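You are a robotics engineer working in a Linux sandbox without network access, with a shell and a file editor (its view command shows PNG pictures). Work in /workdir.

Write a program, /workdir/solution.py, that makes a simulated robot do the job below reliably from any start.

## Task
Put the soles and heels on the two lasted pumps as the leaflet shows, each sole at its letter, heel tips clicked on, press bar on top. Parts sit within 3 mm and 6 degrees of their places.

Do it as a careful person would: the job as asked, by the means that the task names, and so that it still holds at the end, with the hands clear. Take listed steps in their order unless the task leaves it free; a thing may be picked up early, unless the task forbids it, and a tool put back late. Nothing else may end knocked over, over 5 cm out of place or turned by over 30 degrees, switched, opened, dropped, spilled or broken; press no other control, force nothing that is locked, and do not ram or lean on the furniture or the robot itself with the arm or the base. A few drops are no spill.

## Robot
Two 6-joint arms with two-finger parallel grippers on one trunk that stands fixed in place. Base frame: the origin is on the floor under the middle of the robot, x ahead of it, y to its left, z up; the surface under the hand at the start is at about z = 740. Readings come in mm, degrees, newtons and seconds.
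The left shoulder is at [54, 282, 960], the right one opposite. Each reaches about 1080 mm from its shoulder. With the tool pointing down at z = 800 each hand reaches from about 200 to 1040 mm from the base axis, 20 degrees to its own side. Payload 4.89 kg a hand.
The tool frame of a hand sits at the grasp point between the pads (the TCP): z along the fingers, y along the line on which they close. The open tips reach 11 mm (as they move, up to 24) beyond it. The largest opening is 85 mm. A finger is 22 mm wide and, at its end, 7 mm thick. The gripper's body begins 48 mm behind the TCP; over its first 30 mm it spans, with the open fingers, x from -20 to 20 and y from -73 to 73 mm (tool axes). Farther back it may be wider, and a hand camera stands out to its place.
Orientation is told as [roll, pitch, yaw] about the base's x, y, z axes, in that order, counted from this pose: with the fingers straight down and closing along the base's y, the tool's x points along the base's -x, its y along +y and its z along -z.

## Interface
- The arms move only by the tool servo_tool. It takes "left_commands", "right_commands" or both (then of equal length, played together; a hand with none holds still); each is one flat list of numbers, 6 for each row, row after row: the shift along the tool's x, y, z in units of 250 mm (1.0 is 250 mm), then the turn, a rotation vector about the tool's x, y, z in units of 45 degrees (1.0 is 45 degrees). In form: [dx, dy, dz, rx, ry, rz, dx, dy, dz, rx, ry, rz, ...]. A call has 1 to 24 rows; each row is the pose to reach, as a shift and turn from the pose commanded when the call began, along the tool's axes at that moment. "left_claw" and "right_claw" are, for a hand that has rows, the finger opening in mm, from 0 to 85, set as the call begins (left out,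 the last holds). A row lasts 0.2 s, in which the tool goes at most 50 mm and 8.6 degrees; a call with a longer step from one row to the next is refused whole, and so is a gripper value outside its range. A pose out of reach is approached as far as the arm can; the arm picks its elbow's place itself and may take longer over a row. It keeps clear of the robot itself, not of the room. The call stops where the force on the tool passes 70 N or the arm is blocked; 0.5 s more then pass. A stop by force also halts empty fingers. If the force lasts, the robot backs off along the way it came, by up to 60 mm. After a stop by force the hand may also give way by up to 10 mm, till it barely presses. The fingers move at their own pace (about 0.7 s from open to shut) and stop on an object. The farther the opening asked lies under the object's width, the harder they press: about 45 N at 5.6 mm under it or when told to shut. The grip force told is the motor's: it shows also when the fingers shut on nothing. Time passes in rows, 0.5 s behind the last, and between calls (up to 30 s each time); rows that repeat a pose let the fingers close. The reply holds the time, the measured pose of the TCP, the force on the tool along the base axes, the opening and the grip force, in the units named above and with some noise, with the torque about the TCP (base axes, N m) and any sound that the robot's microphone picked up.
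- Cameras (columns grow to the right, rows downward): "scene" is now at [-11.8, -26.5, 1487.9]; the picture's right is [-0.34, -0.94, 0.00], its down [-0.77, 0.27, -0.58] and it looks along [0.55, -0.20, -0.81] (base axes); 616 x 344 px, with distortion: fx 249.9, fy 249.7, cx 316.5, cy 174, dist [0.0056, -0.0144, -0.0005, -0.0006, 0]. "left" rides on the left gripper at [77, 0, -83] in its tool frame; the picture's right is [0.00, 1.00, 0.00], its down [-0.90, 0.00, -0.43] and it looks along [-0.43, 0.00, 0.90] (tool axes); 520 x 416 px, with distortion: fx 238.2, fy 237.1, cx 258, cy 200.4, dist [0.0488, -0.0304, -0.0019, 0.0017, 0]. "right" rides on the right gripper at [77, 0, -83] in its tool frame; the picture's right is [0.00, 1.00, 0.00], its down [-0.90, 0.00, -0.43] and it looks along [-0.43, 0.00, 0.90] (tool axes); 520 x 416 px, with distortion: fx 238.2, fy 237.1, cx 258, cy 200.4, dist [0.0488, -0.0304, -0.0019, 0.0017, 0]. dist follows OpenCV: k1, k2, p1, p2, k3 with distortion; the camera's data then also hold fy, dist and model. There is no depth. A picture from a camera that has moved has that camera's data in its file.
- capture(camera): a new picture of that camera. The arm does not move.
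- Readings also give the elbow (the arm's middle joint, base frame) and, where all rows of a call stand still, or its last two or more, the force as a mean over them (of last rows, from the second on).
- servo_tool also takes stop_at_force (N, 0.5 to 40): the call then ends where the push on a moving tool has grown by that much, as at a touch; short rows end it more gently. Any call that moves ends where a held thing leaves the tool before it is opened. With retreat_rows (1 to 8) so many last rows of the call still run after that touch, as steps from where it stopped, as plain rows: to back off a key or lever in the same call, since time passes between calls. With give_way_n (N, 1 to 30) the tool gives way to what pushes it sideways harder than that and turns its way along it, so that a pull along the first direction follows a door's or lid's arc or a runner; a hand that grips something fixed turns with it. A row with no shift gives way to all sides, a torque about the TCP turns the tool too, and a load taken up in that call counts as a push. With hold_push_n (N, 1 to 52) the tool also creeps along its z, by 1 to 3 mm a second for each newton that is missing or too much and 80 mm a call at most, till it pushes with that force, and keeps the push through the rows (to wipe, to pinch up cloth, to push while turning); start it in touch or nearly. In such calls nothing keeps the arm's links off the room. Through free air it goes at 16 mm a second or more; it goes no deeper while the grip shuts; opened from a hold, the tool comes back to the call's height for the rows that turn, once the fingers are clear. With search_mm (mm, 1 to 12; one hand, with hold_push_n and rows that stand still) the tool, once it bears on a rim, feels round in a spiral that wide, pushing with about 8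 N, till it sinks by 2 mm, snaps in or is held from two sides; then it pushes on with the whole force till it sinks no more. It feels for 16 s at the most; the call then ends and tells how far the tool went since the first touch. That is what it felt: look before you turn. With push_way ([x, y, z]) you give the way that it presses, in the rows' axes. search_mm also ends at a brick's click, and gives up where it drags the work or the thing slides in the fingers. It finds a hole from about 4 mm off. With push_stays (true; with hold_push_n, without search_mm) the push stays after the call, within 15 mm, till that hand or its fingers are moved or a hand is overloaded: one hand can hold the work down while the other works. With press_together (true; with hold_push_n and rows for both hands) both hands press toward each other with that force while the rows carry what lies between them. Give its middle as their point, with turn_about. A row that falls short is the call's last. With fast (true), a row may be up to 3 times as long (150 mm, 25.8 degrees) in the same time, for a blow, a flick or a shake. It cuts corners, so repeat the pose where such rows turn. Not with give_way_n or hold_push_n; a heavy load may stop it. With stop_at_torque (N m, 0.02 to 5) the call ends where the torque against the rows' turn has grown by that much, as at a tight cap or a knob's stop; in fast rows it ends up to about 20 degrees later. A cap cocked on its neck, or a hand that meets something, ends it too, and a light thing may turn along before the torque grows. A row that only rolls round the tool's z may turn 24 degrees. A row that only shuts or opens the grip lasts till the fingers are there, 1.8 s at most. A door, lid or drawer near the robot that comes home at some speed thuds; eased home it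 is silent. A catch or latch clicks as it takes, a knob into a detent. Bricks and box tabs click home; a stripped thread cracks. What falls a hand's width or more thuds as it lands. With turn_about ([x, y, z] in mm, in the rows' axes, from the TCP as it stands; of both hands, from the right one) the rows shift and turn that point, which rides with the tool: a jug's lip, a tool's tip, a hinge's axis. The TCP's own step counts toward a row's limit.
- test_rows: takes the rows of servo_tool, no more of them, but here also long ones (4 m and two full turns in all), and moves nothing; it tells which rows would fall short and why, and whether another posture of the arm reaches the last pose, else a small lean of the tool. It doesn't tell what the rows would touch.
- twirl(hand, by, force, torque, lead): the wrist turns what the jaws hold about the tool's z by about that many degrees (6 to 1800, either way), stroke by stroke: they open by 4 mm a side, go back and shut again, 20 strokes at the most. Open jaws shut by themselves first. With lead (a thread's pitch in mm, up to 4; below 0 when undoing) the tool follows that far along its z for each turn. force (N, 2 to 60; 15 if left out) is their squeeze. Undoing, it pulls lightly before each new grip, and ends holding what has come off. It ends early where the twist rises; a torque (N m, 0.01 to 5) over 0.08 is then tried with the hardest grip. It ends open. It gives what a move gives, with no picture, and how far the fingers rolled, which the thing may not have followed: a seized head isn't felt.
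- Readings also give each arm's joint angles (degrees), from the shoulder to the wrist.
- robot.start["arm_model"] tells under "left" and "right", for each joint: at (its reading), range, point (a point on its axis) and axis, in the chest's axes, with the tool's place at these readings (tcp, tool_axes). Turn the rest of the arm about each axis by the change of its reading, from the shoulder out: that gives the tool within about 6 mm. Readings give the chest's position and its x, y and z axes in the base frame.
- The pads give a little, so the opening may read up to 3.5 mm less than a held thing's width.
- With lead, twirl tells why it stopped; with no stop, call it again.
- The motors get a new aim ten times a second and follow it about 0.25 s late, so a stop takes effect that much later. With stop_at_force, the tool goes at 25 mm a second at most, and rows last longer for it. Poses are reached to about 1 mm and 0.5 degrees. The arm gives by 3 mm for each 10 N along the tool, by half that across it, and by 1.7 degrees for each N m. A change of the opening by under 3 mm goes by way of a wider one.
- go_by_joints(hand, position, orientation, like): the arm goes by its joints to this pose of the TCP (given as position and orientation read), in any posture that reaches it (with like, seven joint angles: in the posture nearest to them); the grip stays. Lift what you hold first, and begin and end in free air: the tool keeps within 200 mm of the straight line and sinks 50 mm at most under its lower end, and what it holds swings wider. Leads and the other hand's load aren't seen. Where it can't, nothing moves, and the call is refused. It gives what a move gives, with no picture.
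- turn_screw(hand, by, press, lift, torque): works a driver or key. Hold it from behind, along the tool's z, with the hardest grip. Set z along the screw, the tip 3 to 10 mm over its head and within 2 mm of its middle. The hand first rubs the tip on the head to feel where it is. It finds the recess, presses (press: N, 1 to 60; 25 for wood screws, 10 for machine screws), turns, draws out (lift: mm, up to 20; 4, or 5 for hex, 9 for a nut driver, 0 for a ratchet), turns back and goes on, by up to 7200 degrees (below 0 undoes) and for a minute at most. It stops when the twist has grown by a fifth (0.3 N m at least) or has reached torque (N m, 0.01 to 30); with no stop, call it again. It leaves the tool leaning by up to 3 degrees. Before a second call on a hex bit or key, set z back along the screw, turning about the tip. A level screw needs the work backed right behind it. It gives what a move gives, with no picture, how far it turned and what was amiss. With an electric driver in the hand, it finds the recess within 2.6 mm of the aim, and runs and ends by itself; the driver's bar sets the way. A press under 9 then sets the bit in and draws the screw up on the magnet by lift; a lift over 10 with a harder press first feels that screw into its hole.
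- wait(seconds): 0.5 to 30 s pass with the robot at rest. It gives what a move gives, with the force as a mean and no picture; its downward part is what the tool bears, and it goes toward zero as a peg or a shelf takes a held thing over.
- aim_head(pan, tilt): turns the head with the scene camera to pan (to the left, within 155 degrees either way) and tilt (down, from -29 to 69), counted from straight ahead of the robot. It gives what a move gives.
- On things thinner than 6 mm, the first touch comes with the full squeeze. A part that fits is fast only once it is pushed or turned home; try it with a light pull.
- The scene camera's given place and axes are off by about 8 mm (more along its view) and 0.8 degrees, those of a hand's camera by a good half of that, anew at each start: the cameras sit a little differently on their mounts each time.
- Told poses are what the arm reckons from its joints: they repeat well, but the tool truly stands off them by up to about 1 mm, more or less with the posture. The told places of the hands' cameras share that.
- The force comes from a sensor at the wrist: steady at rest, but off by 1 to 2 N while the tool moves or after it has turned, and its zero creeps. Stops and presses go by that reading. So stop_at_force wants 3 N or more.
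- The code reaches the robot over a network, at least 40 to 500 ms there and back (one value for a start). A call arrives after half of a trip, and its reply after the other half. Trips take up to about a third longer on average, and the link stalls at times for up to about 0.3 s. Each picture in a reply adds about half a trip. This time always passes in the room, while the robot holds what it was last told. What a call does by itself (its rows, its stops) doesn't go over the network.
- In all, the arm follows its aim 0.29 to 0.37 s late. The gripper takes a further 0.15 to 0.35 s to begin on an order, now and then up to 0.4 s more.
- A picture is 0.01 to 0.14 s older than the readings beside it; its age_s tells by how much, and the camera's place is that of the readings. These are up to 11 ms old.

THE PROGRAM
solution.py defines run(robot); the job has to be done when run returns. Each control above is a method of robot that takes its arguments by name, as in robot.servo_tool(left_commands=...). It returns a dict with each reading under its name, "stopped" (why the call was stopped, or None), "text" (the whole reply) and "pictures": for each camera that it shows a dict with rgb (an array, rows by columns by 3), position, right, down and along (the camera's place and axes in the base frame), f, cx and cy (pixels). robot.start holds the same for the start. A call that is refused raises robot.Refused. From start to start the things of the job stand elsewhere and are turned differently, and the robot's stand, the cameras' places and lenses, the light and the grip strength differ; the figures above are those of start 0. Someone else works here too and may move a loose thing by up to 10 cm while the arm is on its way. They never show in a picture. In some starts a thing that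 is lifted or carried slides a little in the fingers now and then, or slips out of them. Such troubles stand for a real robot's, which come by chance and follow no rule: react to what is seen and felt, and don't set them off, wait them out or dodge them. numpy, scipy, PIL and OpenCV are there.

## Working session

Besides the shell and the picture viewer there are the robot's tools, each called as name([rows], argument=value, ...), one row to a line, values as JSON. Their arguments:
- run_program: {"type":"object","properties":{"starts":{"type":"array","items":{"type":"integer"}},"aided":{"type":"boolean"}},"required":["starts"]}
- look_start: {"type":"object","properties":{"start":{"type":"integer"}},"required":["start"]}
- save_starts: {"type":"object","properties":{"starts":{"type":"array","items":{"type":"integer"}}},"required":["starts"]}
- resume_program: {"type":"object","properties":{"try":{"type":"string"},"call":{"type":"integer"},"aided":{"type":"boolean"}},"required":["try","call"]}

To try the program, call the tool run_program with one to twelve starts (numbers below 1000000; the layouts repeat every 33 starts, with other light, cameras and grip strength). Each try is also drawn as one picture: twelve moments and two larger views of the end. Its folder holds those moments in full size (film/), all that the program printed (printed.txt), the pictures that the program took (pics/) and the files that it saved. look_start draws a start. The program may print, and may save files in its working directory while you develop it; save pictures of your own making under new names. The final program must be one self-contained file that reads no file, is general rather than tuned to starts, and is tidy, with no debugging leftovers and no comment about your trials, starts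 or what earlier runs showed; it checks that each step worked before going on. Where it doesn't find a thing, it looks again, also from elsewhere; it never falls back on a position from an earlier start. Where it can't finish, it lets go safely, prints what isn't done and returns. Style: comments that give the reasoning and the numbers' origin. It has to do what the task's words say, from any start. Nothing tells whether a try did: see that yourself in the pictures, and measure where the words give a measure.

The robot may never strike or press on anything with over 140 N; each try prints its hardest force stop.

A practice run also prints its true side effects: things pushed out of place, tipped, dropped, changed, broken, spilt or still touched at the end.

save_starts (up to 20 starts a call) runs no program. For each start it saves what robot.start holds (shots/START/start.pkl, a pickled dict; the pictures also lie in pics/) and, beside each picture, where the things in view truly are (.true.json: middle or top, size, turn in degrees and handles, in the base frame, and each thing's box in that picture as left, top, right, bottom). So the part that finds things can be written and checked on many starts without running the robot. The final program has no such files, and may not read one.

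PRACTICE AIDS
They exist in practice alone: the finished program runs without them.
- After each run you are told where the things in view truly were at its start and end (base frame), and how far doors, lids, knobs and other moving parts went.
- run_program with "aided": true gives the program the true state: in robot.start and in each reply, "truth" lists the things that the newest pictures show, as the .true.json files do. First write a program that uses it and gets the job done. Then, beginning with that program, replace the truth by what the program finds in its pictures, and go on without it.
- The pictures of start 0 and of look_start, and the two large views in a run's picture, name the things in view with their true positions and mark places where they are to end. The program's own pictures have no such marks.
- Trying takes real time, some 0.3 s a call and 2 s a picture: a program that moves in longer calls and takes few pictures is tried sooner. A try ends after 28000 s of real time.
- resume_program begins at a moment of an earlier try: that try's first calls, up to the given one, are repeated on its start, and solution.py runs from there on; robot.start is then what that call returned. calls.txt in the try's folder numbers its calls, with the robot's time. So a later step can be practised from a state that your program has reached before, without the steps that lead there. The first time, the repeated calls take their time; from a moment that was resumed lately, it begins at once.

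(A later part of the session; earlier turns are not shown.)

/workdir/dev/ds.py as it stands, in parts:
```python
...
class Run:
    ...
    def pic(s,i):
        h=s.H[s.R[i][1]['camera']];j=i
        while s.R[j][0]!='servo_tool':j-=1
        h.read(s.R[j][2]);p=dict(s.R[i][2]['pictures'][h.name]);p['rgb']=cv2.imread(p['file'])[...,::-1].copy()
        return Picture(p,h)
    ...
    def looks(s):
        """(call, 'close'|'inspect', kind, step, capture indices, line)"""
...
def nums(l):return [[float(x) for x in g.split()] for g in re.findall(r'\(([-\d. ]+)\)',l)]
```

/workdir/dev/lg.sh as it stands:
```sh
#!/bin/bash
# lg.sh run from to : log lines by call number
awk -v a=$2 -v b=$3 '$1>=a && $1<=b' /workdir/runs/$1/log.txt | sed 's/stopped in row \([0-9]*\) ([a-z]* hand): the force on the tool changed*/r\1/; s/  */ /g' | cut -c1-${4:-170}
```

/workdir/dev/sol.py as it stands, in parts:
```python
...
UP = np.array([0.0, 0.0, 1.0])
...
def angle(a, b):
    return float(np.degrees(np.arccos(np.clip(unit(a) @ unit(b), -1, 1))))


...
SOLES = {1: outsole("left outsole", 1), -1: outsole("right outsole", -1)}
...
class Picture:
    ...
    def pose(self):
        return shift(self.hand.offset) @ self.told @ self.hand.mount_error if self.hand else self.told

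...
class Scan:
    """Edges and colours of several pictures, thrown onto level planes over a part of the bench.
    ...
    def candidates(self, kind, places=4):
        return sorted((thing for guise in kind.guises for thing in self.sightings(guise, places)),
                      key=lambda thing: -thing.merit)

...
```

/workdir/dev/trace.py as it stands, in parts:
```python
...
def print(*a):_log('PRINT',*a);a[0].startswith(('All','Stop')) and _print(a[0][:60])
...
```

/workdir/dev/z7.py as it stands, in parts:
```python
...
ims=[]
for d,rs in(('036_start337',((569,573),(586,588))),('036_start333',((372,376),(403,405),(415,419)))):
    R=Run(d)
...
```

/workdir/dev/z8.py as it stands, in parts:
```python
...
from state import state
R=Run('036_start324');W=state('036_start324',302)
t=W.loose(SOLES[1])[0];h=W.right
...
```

View /workdir/dev/a.png

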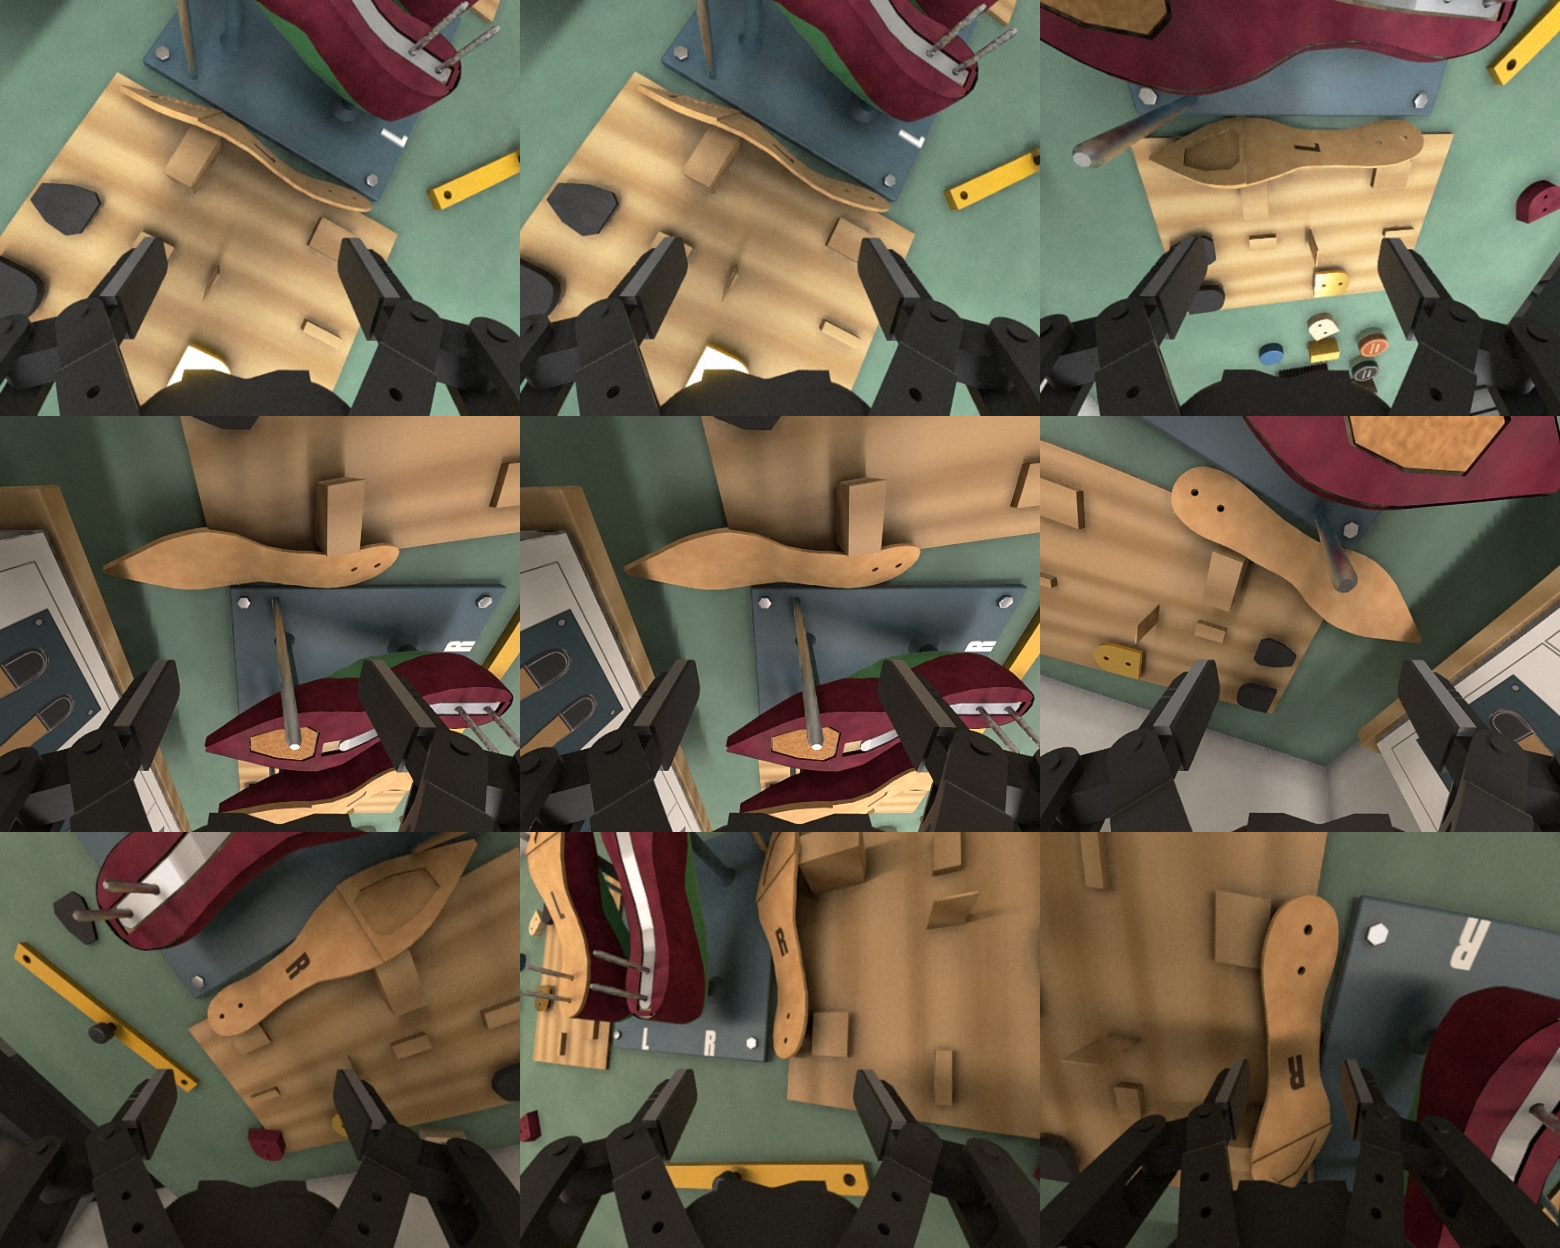

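```bash
cd /workdir && cat src/i_grip.py
```

```text
# ------------------------------------------------------------------------------------------------
# Choosing a grip
# ------------------------------------------------------------------------------------------------

def across(kind, x):
    """A site where the pads can take the part: its frame (on the underside, closing along y), width and height."""
    body, sides = kind.body, kind.rim[np.abs(kind.rim[:, 0, 0] - x) < 11, 1]
    ahead, aside, _ = np.sign(sides[:, 0].round(2)) @ sides
    frame = flat([x, 0, body.bottom(x)], np.degrees(np.arctan2(aside, ahead)))
    y = apply(inverse(frame), kind.skin[np.abs(kind.skin[:, 0] - x) < 11])[:, 1]
    slope = np.degrees(np.arctan2(body.bottom(x + 5) - body.bottom(x - 5), 10))
    return (frame @ shift(0, (y.min() + y.max()) / 2, 0) @ turn([0, -slope, 0]), np.ptp(y),
            float(body.top(x) - body.bottom(x)))


def lengthwise(kind):
    return flat([kind.centre[0], 0, 0], 90), kind.body.high[0] - kind.body.low[0], kind.body.high[2]


def askew(kind, heading):
    """Between the two outermost points at any heading. The part may turn in such a grip."""
    skin = apply(turn([0, 0, -heading]), kind.skin)
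    x, y, _ = (skin[skin[:, 1].argmin()] + skin[skin[:, 1].argmax()]) / 2
    return turn([0, 0, heading]) @ shift(x, y, 0), np.ptp(skin[:, 1]), kind.body.high[2]


def by_faces(sites):
    """The same sites for a part that lies on its side."""
    return [((frame @ shift(0, 0, height / 2) @ turn([roll, 0, 0]) @ shift(0, 0, -width / 2), height, width),
             penalty + 1) for (frame, width, height), penalty in sites for roll in (90, -90)]


def grip_sites(thing, only_to_move, ahead):
    """The sites worth trying, each with a penalty. On long parts they lie `ahead` of the usual ones."""
    kind = thing.kind
    if kind is SHANK:  # best near its holes, where an error in heading matters least
        sites = [(across(kind, x + ahead), 0 if only_to_move else 0.05 * abs(x - 10))
                 for x in (-8, 10, 28, 50, 75, 100)]
        return sites + by_faces(sites) * only_to_move
    if kind in SOLES.values():  # where its sides are parallel
        return [(across(kind, x + ahead), penalty) for x, penalty in ((5, 3), (50, 0), (66, 1), (140, 4))]
    if kind is BAR:  # it is heavy, and would tip in the fingers
        sites = [(across(kind, x + ahead), abs(x) / 12) for x in (0, -34, 34, -60, 60)]
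        return sites + by_faces(sites[1:]) * only_to_move
    others = [(askew(kind, a), 22 if thing.on_back else 7) for a in (-68, -45, -22, 22, 45, 68)] * only_to_move
    if kind in (CORK, PAD):
        return [(lengthwise(kind), 0), (across(kind, -10), 4)] + others
    return [(across(kind, 8), 0), (lengthwise(kind), 2.5)] + others


class Grip:
    """The tool's pose in the part's frame, and what the planner has worked out for it."""

    def __init__(self, thing, tool, width, bite, cost):
        self.kind, self.guise, self.spot, self.on_back = thing.kind, thing.guise, thing.centre, thing.on_back
        self.tool, self.width, self.bite, self.cost = tool, width, bite, cost
        self.hand = self.opening = self.way_in = self.way_out = self.goal = self.drop = self.taken = None

    def over(self, height):
        """The tool's pose that holds the part so high over its goal."""
        return shift(height * UP) @ self.goal @ self.tool

    def height(self):
        return (self.hand.pose @ inverse(self.tool))[2, 3] - self.goal[2, 3]

    def releases(self):
        """Ways to let go of the part over the bench, the best first: cost, pose, and the guise it ends in.

        A part that has fallen over is stood on an edge, leaning so that it tips right side up. The
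        thin parts would balance at 83 degrees or more, the tip at 80, the block at 74, the bar,
        sideways, at 58. Failing that, the part is laid down as it was.
        """
        kind, fingers, body = self.kind, finger_points(self.width + 10), body_points(self.width + 10)
        lying = turn([180, 0, 0]) if self.on_back else kind.rests[0]
        tilts = (12, 24, 36, 48, 58, 66) + (72,) * (kind in (TIP, *THIN))
        ways = [(tilt / 12, lying @ turn(sign * tilt * axis), kind) for tilt in tilts for axis in np.eye(3)[:2]
                for sign in (1, -1) if tilt < 40 or axis[1] or kind.radius < 40]
        as_it_was = 25 if self.on_back else 15, self.guise.rests[0], self.guise
        for cost, pose, guise in [(0, lying, kind), *ways, as_it_was]:
            pose = standing(kind, pose)
            tool, skin = pose @ self.tool, apply(pose, kind.skin)
            fall = max(0, 0.3 - apply(tool, fingers)[:, 2].min(), 3 - apply(tool, body)[:, 2].min())
            length, to_palm = (np.linalg.norm(points - skin[skin[:, 2].argmin()], axis=1)
                               for points in (skin, apply(tool, body[np.abs(body[:, 1]) < 22])))
            caught = guise is kind and (lying @ self.tool)[2, 2] > 0.3 and length.max() + 5 > to_palm.min()
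            if fall < 12 and not caught and tool[2, 2] < 0 and apply(tool, -WRIST_TO_TCP * UP)[2] > 110:
                yield cost, shift(fall * UP) @ pose, guise


def standing(kind, pose):
    """The pose, shifted so that the part stands on the origin."""
    return shift(-np.r_[apply(pose, kind.centre)[:2], apply(pose, kind.skin)[:, 2].min()]) @ pose


def possible_grips(thing, only_to_move, between):
    """The tool may lean about the line on which it closes; for a mere move also a little across it.

    `between` is added to all the sites, rolls and pitches.
    """
    grips, enough = [], 5.5 if thing.kind is SHANK else 4.4  # a thin part pops out of the very tips
    rolls = np.add((0, -6, 6, -13, 13, -24, 24, -34, 34) if only_to_move else (0,), between[1])
    for (frame, width, height), penalty in grip_sites(thing, only_to_move, between[0]):
        upright = (thing.pose @ frame)[2, 2]
        if abs(upright) < 0.3:  # one finger would have to get under the part
            continue
        if upright < 0 and only_to_move:
            frame = frame @ turn([180, 0, 0], np.array([0, 0, height / 2]))
        for roll, pitch in itertools.product(rolls, np.arange(-70, 71, 10) + between[2]):
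            slant = angle((thing.pose @ frame @ turn([roll, 0, 0]) @ turn([0, pitch, 0]))[:3, 2], UP)
            if slant > 68:
                continue
            corner = 11 * np.clip(pitch / 25, -1, 1)  # a leaning pad grips with its lower corner
            sin, cos = abs(np.sin(np.radians(roll))), np.cos(np.radians(roll))
            lower = min(width * sin / cos, height)  # by so much, one pad then meets the part below the other
            span = width * cos + lower * sin
            middle = frame @ shift(0, 0, height - lower / 2) @ turn([roll, 0, 0])
            rise = (11 - abs(corner)) * abs(np.sin(np.radians(pitch))) + (lower * cos - width * sin) / 2
            for bite, flip in itertools.product({2.4, 3.3, 4.4, 5.5, 7, max(height - 1.5, 3.3)}, (0, 180)):
                tool = (middle @ shift(0, 0, rise - bite * cos) @ turn([0, pitch, 0])
                        @ shift(-corner, 0, finger_reach(span)) @ DOWN @ turn([0, 0, flip]))
                shallow = 2 * max(enough - bite, 0) + 0.25 * max(height - 1.5 - bite, 0) + 0.1 * max(bite - height, 0)
                cost = penalty + shallow + 0.06 * abs(pitch) + 0.2 * abs(roll) + 0.02 * slant
                grips.append(Grip(thing, tool, span, bite, cost))
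    return sorted(grips, key=lambda grip: grip.cost)


def stroke_poses(thing, way):
    """Poses of shut fingers behind the part, to push it; then poses on top of it, to draw it along.

    The rubber tips hold better on a part than that does on the bench or the plate.
    """
    skin, fingers = apply(thing.pose, thing.kind.skin), apply_each(VIEWS, finger_points(0))
    lowest = fingers[np.arange(len(VIEWS)), fingers[..., 2].argmin(1)]
    tips = fingers[..., 2] < lowest[:, 2:] + max(np.ptp(skin[:, 2]), 5)
    middles = np.sum(fingers * tips[..., None], 1) / tips.sum(1)[:, None]
    ahead = np.where(tips, (fingers - middles[:, None]) @ way, 0).max(1)
    behind = thing.centre - middles + np.outer(((skin - thing.centre) @ way).min() - 6 - ahead, way)
    behind[:, 2] = skin[:, 2].min() + 1.5 - lowest[:, 2]
    face = apply(thing.pose, thing.guise.face)
    spots = [face[np.linalg.norm(face - thing.centre - lead * way, axis=1).argmin()] for lead in (10, 200)]
    for positions in (behind, *(spot - lowest for spot in spots)):
        poses = VIEWS.copy()
        poses[:, :3, 3] = positions
        yield poses, positions is not behind


def along(pose, offsets, spacing=10):
    """The pose carried through these offsets, in small steps."""
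    corners = np.vstack([np.zeros(3), offsets])
    return np.array([shift(point) @ pose for a, b in zip(corners, corners[1:])
                     for point in np.linspace(a, b, int(np.linalg.norm(b - a) / spacing) + 2)[1:]])


class Planner(Lookout):
    def ways_out(self, thing):
        """Ways to lift the part, with costs: straight up, or first aside from under a shoe or a ledge."""
        skin = thinned(thing.kind.skin, 80)
        near_jig = self.jig.distance(apply(inverse(self.jig_pose) @ thing.pose, skin)).min() < 70
        top = UP * (max(BENCH + SEAT + RISE - thing.low[2], 50) if near_jig else 50)
        ways = []
        for reach in (0, 20, 45, 80, 120):
            for aside, rise in itertools.product(circle(0, 0, reach, 16 if reach else 1), (8, 18, 45)):
                way = [rise * UP, np.r_[aside, rise], np.r_[aside, 0] + top]
                room = self.room(along(thing.pose, way), skin, thing)
                # It may brush along what it leans on at first.
                ways.append((reach / 30 + 1.5 * max(-room[:2].min(), 0) + 1.5 * max(3 - room[2:].min(), 0), way))
        return [way for way in sorted(ways, key=lambda way: way[0]) if way[0] < 14]

    def check_pick(self, grip, thing, ways_out, care):
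        """Fill in the opening and the ways in and out. Gives the cost of their tightness."""
        def body_room(poses, opening):
            return min(self.room(poses, body_points(opening)).min(), self.arm_room(grip.hand, poses).min() + 3)

        pose, choices = thing.pose @ grip.tool, []
        for play, way in itertools.product((8, 5, 3), (45 * UP, -45 * pose[:3, 2])):
            opening = min(grip.width + 2 * play, 85)
            poses = np.vstack([pose[None], along(pose, [3 * UP, way])])
            fingers = self.room(poses, finger_points(opening), thing)
            if thing.distance(apply_each(along(pose, [way], 3), finger_points(opening)).reshape(-1, 3)).min() < care:
                continue
            if fingers[0] > 0.3 * care and fingers[1:].min() > care and (body := body_room(poses, opening)) > 3 * care:
                cost = 1.5 * max(3 - fingers[1:].min(), 0) + 0.3 * max(9 - body, 0) + 12 / play - 1.5
                choices.append((cost, opening, way))
                if cost < 0.9:
                    break
        if choices:
            cost, grip.opening, grip.way_in = min(choices, key=lambda choice: choice[0])
            gripper = np.vstack([finger_points(grip.width)[::2], body_points(grip.width)])
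            ends = np.array([shift(way[-1]) @ pose for _, way in ways_out])
            roomy = (self.arm_room(grip.hand, ends) > 0) & (self.room(ends, body_points(grip.width)) > 5)
            for further, grip.way_out in itertools.islice(itertools.compress(ways_out, roomy), 12):
                poses = along(pose, grip.way_out, 15)
                if self.arm_room(grip.hand, poses).min() > 0 and self.room(poses, gripper, thing).min() > 2 * care:
                    return cost + further
        return np.inf

    def check_place(self, grip, step):
        """Fill in the goal, and how far over it the fingers have to let go. Gives the cost."""
        camera = grip.tool @ MOUNT
        guide = grip.tool[:3, 3] * [1, 0, 0] if step.kind is BAR else np.zeros(3)
        seen = apply(inverse(camera), guide)
        cost = (0.15 * max(angle(camera[:3, 3] - guide, UP) - 45, 0)  # the camera has to see it in the fingers
                + 10 * max(abs(seen[1] / seen[2] + 0.1) - 0.5, 0))
        heights = np.array([0, 1, 2, 3, 4, 5, 6, 7, 8, 10, 12, 15, 25, 35, step.entry + 25])
        for place in step.places:
            goal = self.jig_pose @ place
            poses = np.array([shift(0, 0, height) @ goal @ grip.tool for height in heights])
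            tipped = [poses[0] @ turn(4 * axis) for axis in np.r_[np.eye(3), -np.eye(3)]]  # to make up for a slide
            if self.arm_room(grip.hand, np.array([poses[0], poses[-1], *tipped])).min() < 0:
                continue
            fingers = self.room(poses, np.vstack([finger_points(grip.width), finger_points(grip.width + 8)]))
            grip.drop = heights[np.argmax(fingers > -0.4)]
            body = self.room(poses[heights >= grip.drop], body_points(grip.width + 8)).min()
            if grip.drop <= 10 and fingers[heights >= grip.drop + 3].min() > 1.5 and body > 4:
                grip.goal = goal
                return cost + (0.5 if step.pinned else 1.2) * grip.drop + 0.2 * max(10 - body, 0)
        return np.inf

    def best_grip(self, thing, step=None, limit=30.0, between=(0, 0, 0), care=1.0):
        """The cheapest grip that takes the part to its place or, with no step, just off its spot.

        `care` scales the margins, which are 1 mm for the fingers and 3 mm for the gripper's body.
        """
        best, grips = None, possible_grips(thing, step is None, between)
        ways_out = self.ways_out(thing)
        if not grips or not ways_out:
            return None
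        poses, widths = thing.pose @ np.array([grip.tool for grip in grips]), np.array([grip.width for grip in grips])
        for hand in self.hands:
            roomy = self.arm_room(hand, poses) > 0
            for width in set(widths):
                for points, least in ((body_points(width)[::3], 3), (finger_points(width + 6), 0.3)):
                    some = roomy & (widths == width)
                    roomy[some] = self.room(poses[some], points, thing) > least * care
            for grip in map(copy.copy, itertools.compress(grips, roomy)):
                if grip.cost + ways_out[0][0] >= limit:
                    break
                grip.hand = hand
                grip.cost += 3 * sum(old.kind is grip.kind and old.hand is hand and grip.bite <= old.bite
                                     and max(gap(old.tool, grip.tool)) < 12
                                     for old in self.failed_grips)
                grip.cost += self.check_place(grip, step) if step else next(grip.releases(), [np.inf])[0]
                if grip.cost + ways_out[0][0] < limit:
                    grip.cost += self.check_pick(grip, thing, ways_out, care)
                    if grip.cost < limit:
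                        best, limit = grip, grip.cost - 0.2
        return best

    def best_stroke(self, thing, length=60):
        """How shut fingers can slide the part to where there is more room over it.

        Gives the hand, its pose at the part, the stroke, and whether the fingertips stand on the part.
        """
        ways = unit(np.c_[circle(0, 0, 1, 24), np.zeros(24)])
        overhead = thing.centre + length * ways[:, None] + np.outer((100, 130, 160, 270), UP)
        merits = self.distance(overhead, thing, 150).mean(1) + self.random.uniform(0, 8, len(ways))
        on_board = any(other.distance(apply(thing.pose, thing.kind.skin)).min() < 3
                       for other in self.things if other.kind in BOARDS.values())
        for way in ways[np.argsort(-merits)]:
            if self.room(along(shift(2.5 * UP) @ thing.pose, [length * way]), thing.kind.skin, thing).min() < 0.5:
                continue
            for (poses, on_top), hand in itertools.product(stroke_poses(thing, way), self.hands):
                if on_top and on_board:  # the board would be drawn along
                    break
                poses = poses[self.arm_room(hand, poses) > 0]
                for pose in sorted(poses[self.room(poses, body_points(0)[::3]) > 3], key=lambda pose: pose[2, 2]):
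                    path = along(shift(15 * UP) @ pose, [-15 * UP, length * way - 15 * UP, length * way], 8)
                    if (self.arm_room(hand, path).min() > 0 and self.room(path, body_points(0)).min() > 3
                            and self.room(path, finger_points(0), thing).min() > -1):  # they feel their way
                        return hand, pose, length * way, on_top
        return None, None, None, None

    def free_spot(self, grip):
        """Where to let go of the part on open bench, in the right hand's easy reach, and how it will lie."""
        kind, hand = grip.kind, grip.hand
        spots = np.array([shift(x, y, BENCH) for x in range(320, 600, 20) for y in range(-520, 260, 20)])
        in_doubt = kind in THIN and grip.on_back is not False  # then the camera has to fly over it
        for x, y in circle(0, 0, 45, 4) if in_doubt else [(0, 0)]:
            spots = spots[self.arm_room(self.right, spots @ shift(x, y, 30) @ DOWN) > 30]
        spots = spots[np.linalg.norm(spots[:, :2, 3] - self.right.base[:2], axis=1) < 780]
        gripper = np.vstack([finger_points(grip.width + 10), body_points(grip.width + 10)])[::4]
        for _, pose, guise in grip.releases():
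            points = apply(pose @ grip.tool, gripper)
            points = np.vstack([points[points[:, 2] < 55], apply(pose, kind.skin), apply(pose, kind.face)])
            choices = []
            for heading in range(0, 360, 20):
                places = spots @ turn([0, 0, heading])
                for height in (0, 50):
                    places = places[self.arm_room(hand, places @ shift(height * UP) @ pose @ grip.tool) > 15]
                if not len(places):
                    continue
                around = self.open_bench(apply_each(places, points)[..., :2]).min(1)
                merits = np.minimum(around, 40) - 0.03 * np.linalg.norm((places - hand.pose)[:, :3, 3], axis=1)
                # If a part has to be moved once more, the way that it pointed didn't suit the arms.
                merits -= 40 * sum(max(np.cos(np.radians(heading - heading_of(old.pose))), 0)
                                   for old in self.laid_down if old.kind is kind)
                choices += zip(merits[around > 6], places[around > 6])
            if choices:
                place = max(choices, key=lambda choice: choice[0])[1]
                return place @ pose, Thing(guise, place @ standing(kind, guise.rests[0]))
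        raise Setback("no free spot for the " + kind.name)

    def open_bench(self, points):
        """How far points lie from anything that stands on the bench, as seen from above."""
        corner, taken = np.array([0, -1000]), np.ones((1000, 550), np.uint8)
        for thing in self.things:
            cells = (apply(thing.pose, thing.kind.skin)[:, :2] - corner) / 2
            cv2.fillConvexPoly(taken, cv2.convexHull(np.int32(cells)), 0)
        taken[:, :125] = 0  # the bench's front edge is at x = 195; stay 55 mm behind it
        return 2 * sample(cv2.distanceTransform(taken, cv2.DIST_L2, 5), (points - corner) / 2)
```

```bash
cd /workdir && cat dev/state.py; echo ------; cat dev/why.py; echo ------; cat dev/ed.py; echo -----; cat dev/fz4.py; echo ----; cat dev/flip5.py; cp -r src dev/src_042
```

```text
"""state(run, call): the Workplace of a run at that call, rebuilt with the current sources (cached)."""
from replay import *
def state(d,n):
    fn=f'/workdir/dev/st_{d}_{n}.pkl'
    if not os.path.exists(fn):
        def hook(M):
            M._print=lambda *a:None
            if hasattr(M,'_lower'):M.Cobbler.lower=M._lower
        M,W,rb=replay(d,n,hook)
        th=[(t.kind.name,t.pose,t.fitted,t.kind.guises.index(t.guise),(t.kind.body.outline,t.kind.body.high[2]) if t.kind.name=='clutter' else [s for s,b in M.BOARDS.items() if b is t.kind]) for t in W.things]
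        pickle.dump((W.jig_pose,th,[(h.mount_error,h.offset,h.greens,h.pose,h.opening,h.grip and (h.grip.kind.name,h.grip.tool,h.grip.width,h.grip.goal)) for h in W.hands]),open(fn,'wb'))
    import sol
    jig,th,H=pickle.load(open(fn,'rb'));W=sol.Cobbler(Rep(d));W.jig_pose=jig
    K={k.name:k for k in [*sol.STOCK,sol.PLATE]}
    for name,pose,fitted,g,x in th:
        k=sol.Kind('clutter',None,[sol.Slab(x[0],0,x[1])],spacing=20) if name=='clutter' else sol.BOARDS[x[0]] if name=='parts board' else K[name].guises[g]
        t=sol.Thing(k,pose);t.fitted=fitted;W.things.append(t)
    for h,v in zip(W.hands,H):
        h.mount_error,h.offset,h.greens,h.pose,h.opening,g=v
        if g:h.grip=sol.Grip(sol.Thing(K[g[0]],jig),g[1],g[2],5,0);h.grip.goal=g[3];h.grip.hand=h
    return W
------
"""why(W, thing): per-filter survival of the move-only grips"""
import sys;sys.path.insert(0,'dev')
from state import *
import sol,time
from sol import *
np.set_printoptions(precision=1,suppress=True,linewidth=170)
def why(W,t,top=6):
    grips=possible_grips(t,True,(0,0,0));ways=W.ways_out(t)
    print(t.kind.name,t.centre,'grips',len(grips),'ways',len(ways),[(round(c,1),w[1]) for c,w in ways[:3]])
    poses=t.pose@np.array([g.tool for g in grips])
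    body=np.array([W.room(p[None],body_points(g.width)[::3],t)[0] for p,g in zip(poses,grips)])
    fing=np.array([W.room(p[None],finger_points(g.width+6),t)[0] for p,g in zip(poses,grips)])
    for h in W.hands:
        arm=W.arm_room(h,poses)
        ok=(arm>0)&(body>3)&(fing>0.3)
        print(h.name,'arm',(arm>0).sum(),'body',(body>3).sum(),'fing',(fing>.3).sum(),'b&f',((body>3)&(fing>.3)).sum(),'all',ok.sum())
        sc=np.minimum(np.minimum(arm/3,body-3),(fing-.3)*2)
        for i in np.argsort(-sc)[:top]:
            g=copy.copy(grips[i]);g.hand=h
            balls,roll,lee=h.posture(poses[i]);b=W.distance(balls,reach=90)-h.BALL_RADII-10
            print('  c%.1f w%.0f bite%.1f'%(g.cost,g.width,g.bite),'z',poses[i][:3,2]*10,'y',poses[i][:3,1]*10,'arm %.0f body %.1f fing %.1f'%(arm[i],body[i],fing[i]),'lee %.0f'%lee,b.round(),'pick %.1f'%W.check_pick(g,t,ways,1) if ways else '')
if __name__=='__main__':
    W=state('022_start137',462);print([(t.kind.name,t.low,t.high) for t in W.things if t.kind.name=='clutter' and t.centre[1]<-400]);why(W,W.loose(TRIM)[0])
    W=state('022_start148',211);print([(t.kind.name,t.low,t.high) for t in W.things if t.kind.name=='clutter' and abs(t.centre[1]+150)<150]);why(W,W.loose(SOLES[1])[0])
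------
def sub(p,*pairs):
    p='/workdir/'+p;s=open(p).read()
    for a,b in zip(pairs[::2],pairs[1::2]):
        assert a in s,(p,a)
        s=s.replace(a,b)
    open(p,'w').write(s)
def between(p,a,b,new):
    p='/workdir/'+p;s=open(p).read();i=s.index(a);j=s.index(b,i+1) if b else len(s)
    open(p,'w').write(s[:i]+new+s[j:])
-----
"""First plans for all parts of the natural layouts (rough poses from the logs), old against new."""
import sys;sys.path.insert(0,'dev')
if len(sys.argv)>1:import sol_old;sys.modules['sol']=sol_old
from fuzz import *
L={}
for d in sorted(glob.glob('runs/02[0-6]_*/log.txt')):L[int(re.search(r'start(\d+)',d)[1])%33]=d[:-8]
for n,d in sorted(L.items()):
    world(d)
    for s in leaflet():
        if not W.loose(s.kind):continue
        W.random=np.random.default_rng(0);t=max(W.loose(s.kind),key=lambda t:s.side*t.centre[1]);t0=time.process_time();g=W.plan(t,s)
        print(n,s.name,'|',g and '%.1f %s %s w%.0f/%.0f %s'%(g.cost,g.hand.name,g.goal is not None,g.width,g.opening,'up' if g.way_in[2]>44.99 else 'tool'),'| %.1f'%(time.process_time()-t0),flush=True)
        W.things.remove(t);x=Thing(s.kind,W.jig_pose@s.places[0]);x.fitted=True;W.things.append(x)
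----

# ---- dev experiment: turn a cork over first; let parts fall on the way now and then ----
_survey=Cobbler.survey
def _sv(W):
    _survey(W);Cobbler.survey=_survey
    for k,side in _PRE*_old(W):
        try:
            t=max(W.loose(k),key=lambda t:(t.centre[2]>750,side*t.centre[1]))
            _conf=Cobbler.confirm
            def _cf(W,h,t):
                n=_conf(W,h,t)
                if n.kind is k:n.on_back=True
                return n
            Cobbler.confirm=_cf
            try:W.take(t,None)
            finally:Cobbler.confirm=_conf
            W.free_hands()
        except (Setback,ValueError) as e:
            _log('PRINT',e)
            with contextlib.suppress(Setback):W.free_hands()
Cobbler.survey=_sv
_PRE=((CORK,1),)
def _old(W):return int(W.robot.start['pictures']['scene']['rgb'].sum()) in [59099873, 75554470, 75192692]
_put=Cobbler.put_on;_RNG=[];_DONE=set()
def _pu(W,g,s):
    if not _RNG:_RNG.append(np.random.default_rng(int(W.robot.start['pictures']['scene']['rgb'].sum())))
    r=_RNG[0]
    if s.name not in _DONE and r.random()<(.4 if _old(W) else .3):
        _DONE.add(s.name);h=g.hand;rows=W.route(h,g.over(s.clear));k=int(len(rows)*r.random()**1.5) if _old(W) else max(len(rows)-int(r.integers(1,6)),0)
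        if not(k and h.play(rows[:k])):
            _log(' DROPTEST',s.name,_f(apply(h.pose@inverse(g.tool),g.kind.centre),0))
            h.play(rows[k:k+3],**{h.name+'_claw':min(g.width+12,85)});h.play(rows[k+3:k+5]+[(rows[k+3:k+5] or [h.pose])[-1]]);h.rise(20);h.set_claw(g.width-10)
        raise Setback('dropped')
    _DONE.add(s.name);_put(W,g,s)
Cobbler.put_on=_pu
```

```bash
cd /workdir && cat dev/fuzz.py; for s in 324 325 333; do echo == $s; grep -n 'DROPTEST\|RAKE' runs/042_start$s/log.txt | head -6; done; bash dev/lg.sh 042_start333 439 535 150 | grep -v "play.*stop_at" | head -60
```

```text
"""Displace parts of logged surveys at random and see whether the planner has an answer."""
import sys,re,glob;sys.path.insert(0,'dev')
from why import *
K={k.name:k for k in STOCK};W=state('022_start148',211)
def world(d):
    l=next(l for l in open(d+'/log.txt') if ' survey ' in l);W.things=[]
    for name,x,y,z,h,t in re.findall(r'([a-z]+ [a-z]+) [\d.]+\((\S+) (\S+) (\S+)\)h(\S+) t(\d+)',l):
        c=np.array([x,y,z],float)
        if name=='jig plate':W.jig_pose=shift(587.3,c[1],835);W.things.append(Thing(PLATE,W.jig_pose));continue
        k=BOARDS[1 if c[1]>W.jig_pose[1,3] else -1] if name=='parts board' else K[name]
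        h=float(h)%180-180*(float(h)%180>90) if name=='parts board' else float(h)
        P=flat([0,0,0],h)@turn([0,min(float(t),20)*(k.radius>60),0]);P[:3,3]=c-apply(P,k.centre);W.things.append(Thing(k,P))
    for h in W.hands:h.pose=W.rest_pose(h);h.grip=None;h.opening=85
def drop(k,xy,heading):
    P=flat([0,0,0],heading)@turn([0,20.5 if k is SHANK else 11 if k in SOLES.values() else 0,0])
    P[:3,3]=np.r_[xy-apply(P,k.centre)[:2],740-apply(P,k.skin)[:,2].min()];pts=np.vstack([k.skin,k.face,k.face-[0,0,1.5]])
    for z in(0,6,8):
        if W.distance(apply(shift(0,0,z+1.2)@P,pts)).min()>0:return shift(0,0,z)@P
@functools.lru_cache(None)
def cover(k):return np.vstack([slab.face_points(0.65, 0) for slab in k.slabs])
def tumble(k,xy,heading):
    """let it down onto whatever is there: lowest centre of mass by descent from level"""
    half=k.radius+15;g=np.mgrid[-half:half:1.5,-half:half:1.5].transpose(1,2,0)+xy;H=np.full(g.shape[:2],740.)
    for t in W.things:
        if t.fitted or np.any(t.low[:2]>xy+half) or np.any(t.high[:2]<xy-half):continue
        p=apply(t.pose,cover(t.kind));i=np.round((p[:,:2]-xy+half)/1.5).astype(int);ok=np.all((i>=0)&(i<len(H)),1)
        np.maximum.at(H,(i[ok,0],i[ok,1]),p[ok,2])
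    u=k.body.face_points(2.5,0);u[:,2]=k.body.bottom(u[:,0]);com=u.mean(0)+[0,0,1.5];u=np.vstack([u,k.body.edges(1.5)[1][:,0]])-com
    def at(a):
        R=turn([0,0,heading])@turn([a[0],a[1],0]);p=apply(R,u);i=np.clip(np.round((p[:,:2]+half)/1.5).astype(int),0,len(H)-1)
        z=(H[i[:,0],i[:,1]]-p[:,2]).max();return z,shift(*xy,z)@R@shift(-com)
    a=np.zeros(2)
    for s in(3,1,.3):
        for _ in range(40):
            b=min(a+circle(0,0,s,24),key=lambda b:at(b)[0])
            if at(b)[0]>=at(a)[0]:break
            a=b
    P=at(a)[1]
    if np.abs(a).max()<45 and W.distance(apply(shift(0,0,1.5)@P,k.skin)).min()>-1:return P
def cases(seed,n,mode):
    r=np.random.default_rng(seed);D=sorted(d[:-8] for d in glob.glob('runs/02[0-2]_*/log.txt'));done=0
    while done<n:
        d=D[r.integers(len(D))];world(d);steps=leaflet();i=r.integers(17)
        try:
          for s in steps[:i+1]:
            t=max(W.loose(s.kind),key=lambda t:s.side*t.centre[1]);W.things.remove(t)
            if s is not steps[i]:x=Thing(s.kind,W.jig_pose@s.places[0]);x.fitted=True;W.things.append(x)
        except ValueError:continue
        a=r.uniform(0,6.28);way=np.r_[np.cos(a),np.sin(a)];goal=apply(W.jig_pose@s.places[0],s.kind.centre)
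        xy=t.centre[:2]+way*r.uniform(10,100) if mode!='fallen' else (t.centre+(goal-t.centre)*r.uniform(0,1))[:2]+way*r.uniform(0,50)
        P=(drop if mode=='moved' else tumble)(s.kind,xy,heading_of(t.pose)+r.uniform(-40,40))
        if P is None or xy[0]<230:continue
        t=Thing(s.kind,P);W.things.append(t);done+=1
        yield d,s,t
def answer(t,s):
    g=W.plan(t,s)
    if g:
        try:W.route(g.hand,shift(g.way_in)@t.pose@g.tool);return 'direct' if g.goal is not None else 'move'
        except Setback:return 'NOROUTE'
    b=W.hindrance(t)
    if b:W.things.remove(b);return 'b-'+answer(t,s)
    return 'rake' if W.best_stroke(t)[0] else 'NONE'
if __name__=='__main__':
    C=collections.Counter();bad=[]
    for d,s,t in cases(int(sys.argv[1]),int(sys.argv[2]),sys.argv[3]):
        a=answer(t,s);C[a]+=1
        if a[-1].isupper() or 'rake' in a:
            bad.append((a,s.name,W.jig_pose,[(x.kind.name,x.kind is BOARDS[1],x.pose,x.fitted) for x in W.things]))
            print(a,d[-3:],s.name,(t.centre-W.jig_pose[:3,3]).round(),round(heading_of(t.pose)),flush=True)
    print(C);pickle.dump(bad,open(f'dev/bad_{sys.argv[3]}.pkl','wb'))
== 324
108:218  DROPTEST left outsole on pump L (648 -22 891)
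114:241  RAKE
117:245  RAKE
120:249  RAKE
123:253  RAKE
126:257  RAKE
== 325
108:222  DROPTEST left outsole on pump L (675 -92 920)
148:301  DROPTEST right outsole on pump R (668 -307 908)
154:325  RAKE
160:337  RAKE
163:341  RAKE
166:345  RAKE
== 333
10:65  DROPTEST steel shank on pump L (609 -128 927)
239:435  DROPTEST right outsole on pump R (650 -422 891)
259:484  RAKE
302:563  RAKE
312:577  RAKE
322:591  RAKE
439 play r 1 claw 35 off(0.0 0.0 0.0) F(0.3 0.4 -0.6) w 34.9 part(-0.0 0.3 90.7)(0.3 -0.2 -0.1)
439 PRINT right outsole on pump R: dropped
440 play r 1 claw 35 off(0.0 0.0 0.0) F(0.1 0.2 -0.7) w 34.9 
454 around right outsole 0.70(670 -360 770)h-13 t36
458 close r right outsole 0.81(670 -360 769)h-13 t35 true(0.2 0.2 0.8)y8 t36
462 ref grip pad now 0.02 right H166 true(-0.3 -0.1 -0.1)y1 t0
462 close r grip pad 0.90(780 -497 756)h-0 t3 true(-0.3 -0.1 -0.1)y1 t0
462 pick r c0.1 tip(0.0 0.0 0.6) z(0.00 0.00 -1.00) x(-0.0 -1.0 0.0) w46/62 drop None out(0 0 8)
463 play r 1 claw 62 off(0.0 -0.2 0.1) F(0.6 0.1 -3.9) w 62.1 
468 play r 1 claw 36 off(0.0 0.0 -0.1) F(0.4 0.3 0.0) w 46.1 
469 LAY_DOWN
469 spot (460.0 -220.0 740.0)(-0.0 -0.0 -100.0) tilt 0
473 play r 1 claw 54 off(0.0 0.0 0.1) F(0.2 -0.3 -0.2) w 54.1 part(0.2 1.0 0.1)(-0.1 0.2 -0.3)
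479 close r right outsole 0.85(670 -360 770)h-13 t36 true(0.0 -0.2 0.2)y8 t36
484 close l right outsole 0.72(669 -360 770)h-13 t36 true(0.6 -0.0 0.5)y8 t36
484 RAKE
486 play r 1 claw 0 off(0.4 0.4 0.0) F(0.3 -0.8 -1.1) w 0.0 
489 play r 4 hold_push=6 off(0.2 0.1 -0.7) F(-0.9 0.9 5.7) w 0.0 
491 PRINT right outsole on pump R: the right outsole couldn't be gripped where it lay, and has been slid out
496 close r right outsole 0.72(670 -361 771)h-11 t35 true(-0.6 -1.0 -1.1)y8 t36
496 pick r c12.9 tip(0.1 0.1 6.3) z(0.94 -0.00 -0.33) x(0.3 0.0 0.9) w54/64 drop None out(-20 0 8)
497 play r 1 claw 64 off(-0.4 -1.1 0.0) F(-1.3 0.5 0.2) w 64.0 
502 play r 1 claw 44 off(1.0 -0.1 -1.2) F(-0.8 -0.1 -0.1) w 51.5 
503 play r 16 STOP stopped in row 16 (right hand): the held thing left the tool off(-0.3 -1.0 0.3) F(-0.2 0.5 -0.2) w 43.5 heard=thud
503 PRINT right outsole on pump R: the right outsole slipped out
504 play r 1 claw 44 off(0.0 0.0 0.0) F(0.0 0.5 -0.5) w 43.5 
518 around right outsole 0.78(651 -374 765)h3 t35
522 close r right outsole 0.87(651 -374 765)h4 t35 true(0.1 -0.1 0.1)y5 t35
522 pick r c11.7 tip(72.1 4.8 4.6) z(0.17 0.53 -0.83) x(-1.0 -0.0 -0.2) w36/52 drop None out(-20 0 8)
523 play r 1 claw 52 off(0.0 -0.1 0.0) F(0.4 -1.3 0.9) w 52.5 
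528 play r 1 claw 26 off(-0.1 0.0 0.0) F(-0.6 -0.3 -0.6) w 26.2 
529 play r 1 claw 52 off(0.0 0.1 0.0) F(-0.5 0.0 -0.3) w 52.5 
530 PRINT right outsole on pump R: the fingers did not close on the right outsole as they should
535 close r right outsole 0.85(652 -372 765)h2 t35 true(-0.2 -0.5 0.2)y6 t35
535 pick r c16.6 tip(66.1 3.6 4.4) z(0.07 0.51 -0.86) x(1.0 0.1 0.1) w37/47 drop None out(0 0 8)
```

```bash
cd /workdir && cat > dev/m2.py <<'E'
"""States of the runs in which an outsole leans beside the plate (rough surroundings from the log, exact outsole)."""
import sys;sys.path.insert(0,'dev')
import ds,pickle
from ds import *
out=[]
for d,side,n in (('042_start324',1,249),('042_start325',-1,341),('042_start325',-1,325),('042_start333',-1,458),('042_start333',-1,522),('042_start325',1,0),('036_start333',0,0),('036_start324',0,0)):
    r=Run(d)
    L=[x for x in r.looks() if x[1]=='close' and x[2] in SOLES.values() and int(re.search(r' t(\d+)',x[5])[1])>20 and (not side or x[2] is SOLES[side])]
    if not L:print(d,'none');continue
    x=min(L,key=lambda x:abs(x[0]-n));pics=[r.pic(i) for i in x[4][-3:]];c=np.array(nums(x[5])[0]);k=x[2]
    t=Scan(r.W,pics,c-k.radius-40,c+k.radius+40,[k]).candidates(k,2)[0]
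    print(d,x[5],'->',t.merit,t.centre,angle(t.pose[:3,2],UP),flush=True)
    out.append((d,x[0],k.name,t.pose,k.guises.index(t.guise)))
pickle.dump(out,open('dev/leaning.pkl','wb'))
E
OMP_NUM_THREADS=1 timeout 560 python dev/m2.py
```

```text
042_start324 249  close r left outsole 0.87(667 -61 769)h12 t57 true(-0.4 0.5 -0.3)y-10 t57 -> 0.3358450056408429 [664.33 -55.07 761.23] 39.20557127774175
042_start325 341  close r right outsole 0.92(767 -323 765)h3 t146 true(-0.4 -0.0 -1.2)y171 t145 -> 0.9115933446282274 [ 767.43 -322.98  765.24] 145.5897247060958
042_start325 325  close r right outsole 0.92(717 -320 769)h6 t132 true(-0.2 -0.4 -0.9)y165 t132 -> 0.21440261774098182 [ 703.33 -336.04  764.67] 172.4772356772143
042_start333 458  close r right outsole 0.81(670 -360 769)h-13 t35 true(0.2 0.2 0.8)y8 t36 -> 0.808526995627475 [ 669.82 -360.18  769.17] 35.39074669521717
042_start333 522  close r right outsole 0.87(651 -374 765)h4 t35 true(0.1 -0.1 0.1)y5 t35 -> 0.8711775925670963 [ 650.91 -373.88  764.88] 35.27058232254916
042_start325 213  close r left outsole 0.89(439 96 758)h-151 t22 true(-0.4 0.3 -0.5)y-4 t22 -> 0.8872391801467617 [439.45  95.75 758.47] 21.655636563314484
036_start333 376  close r right outsole 0.80(667 -355 769)h-16 t36 true(-0.3 0.1 0.6)y8 t36 -> 0.8042847487594925 [ 667.31 -355.08  769.44] 35.65996625349964
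036_start324 299  close r left outsole 0.82(660 -70 765)h1 t37 true(-0.0 1.0 0.9)y-5 t37 -> 0.821696749839509 [660.02 -69.95 765.13] 37.15675390196685
```

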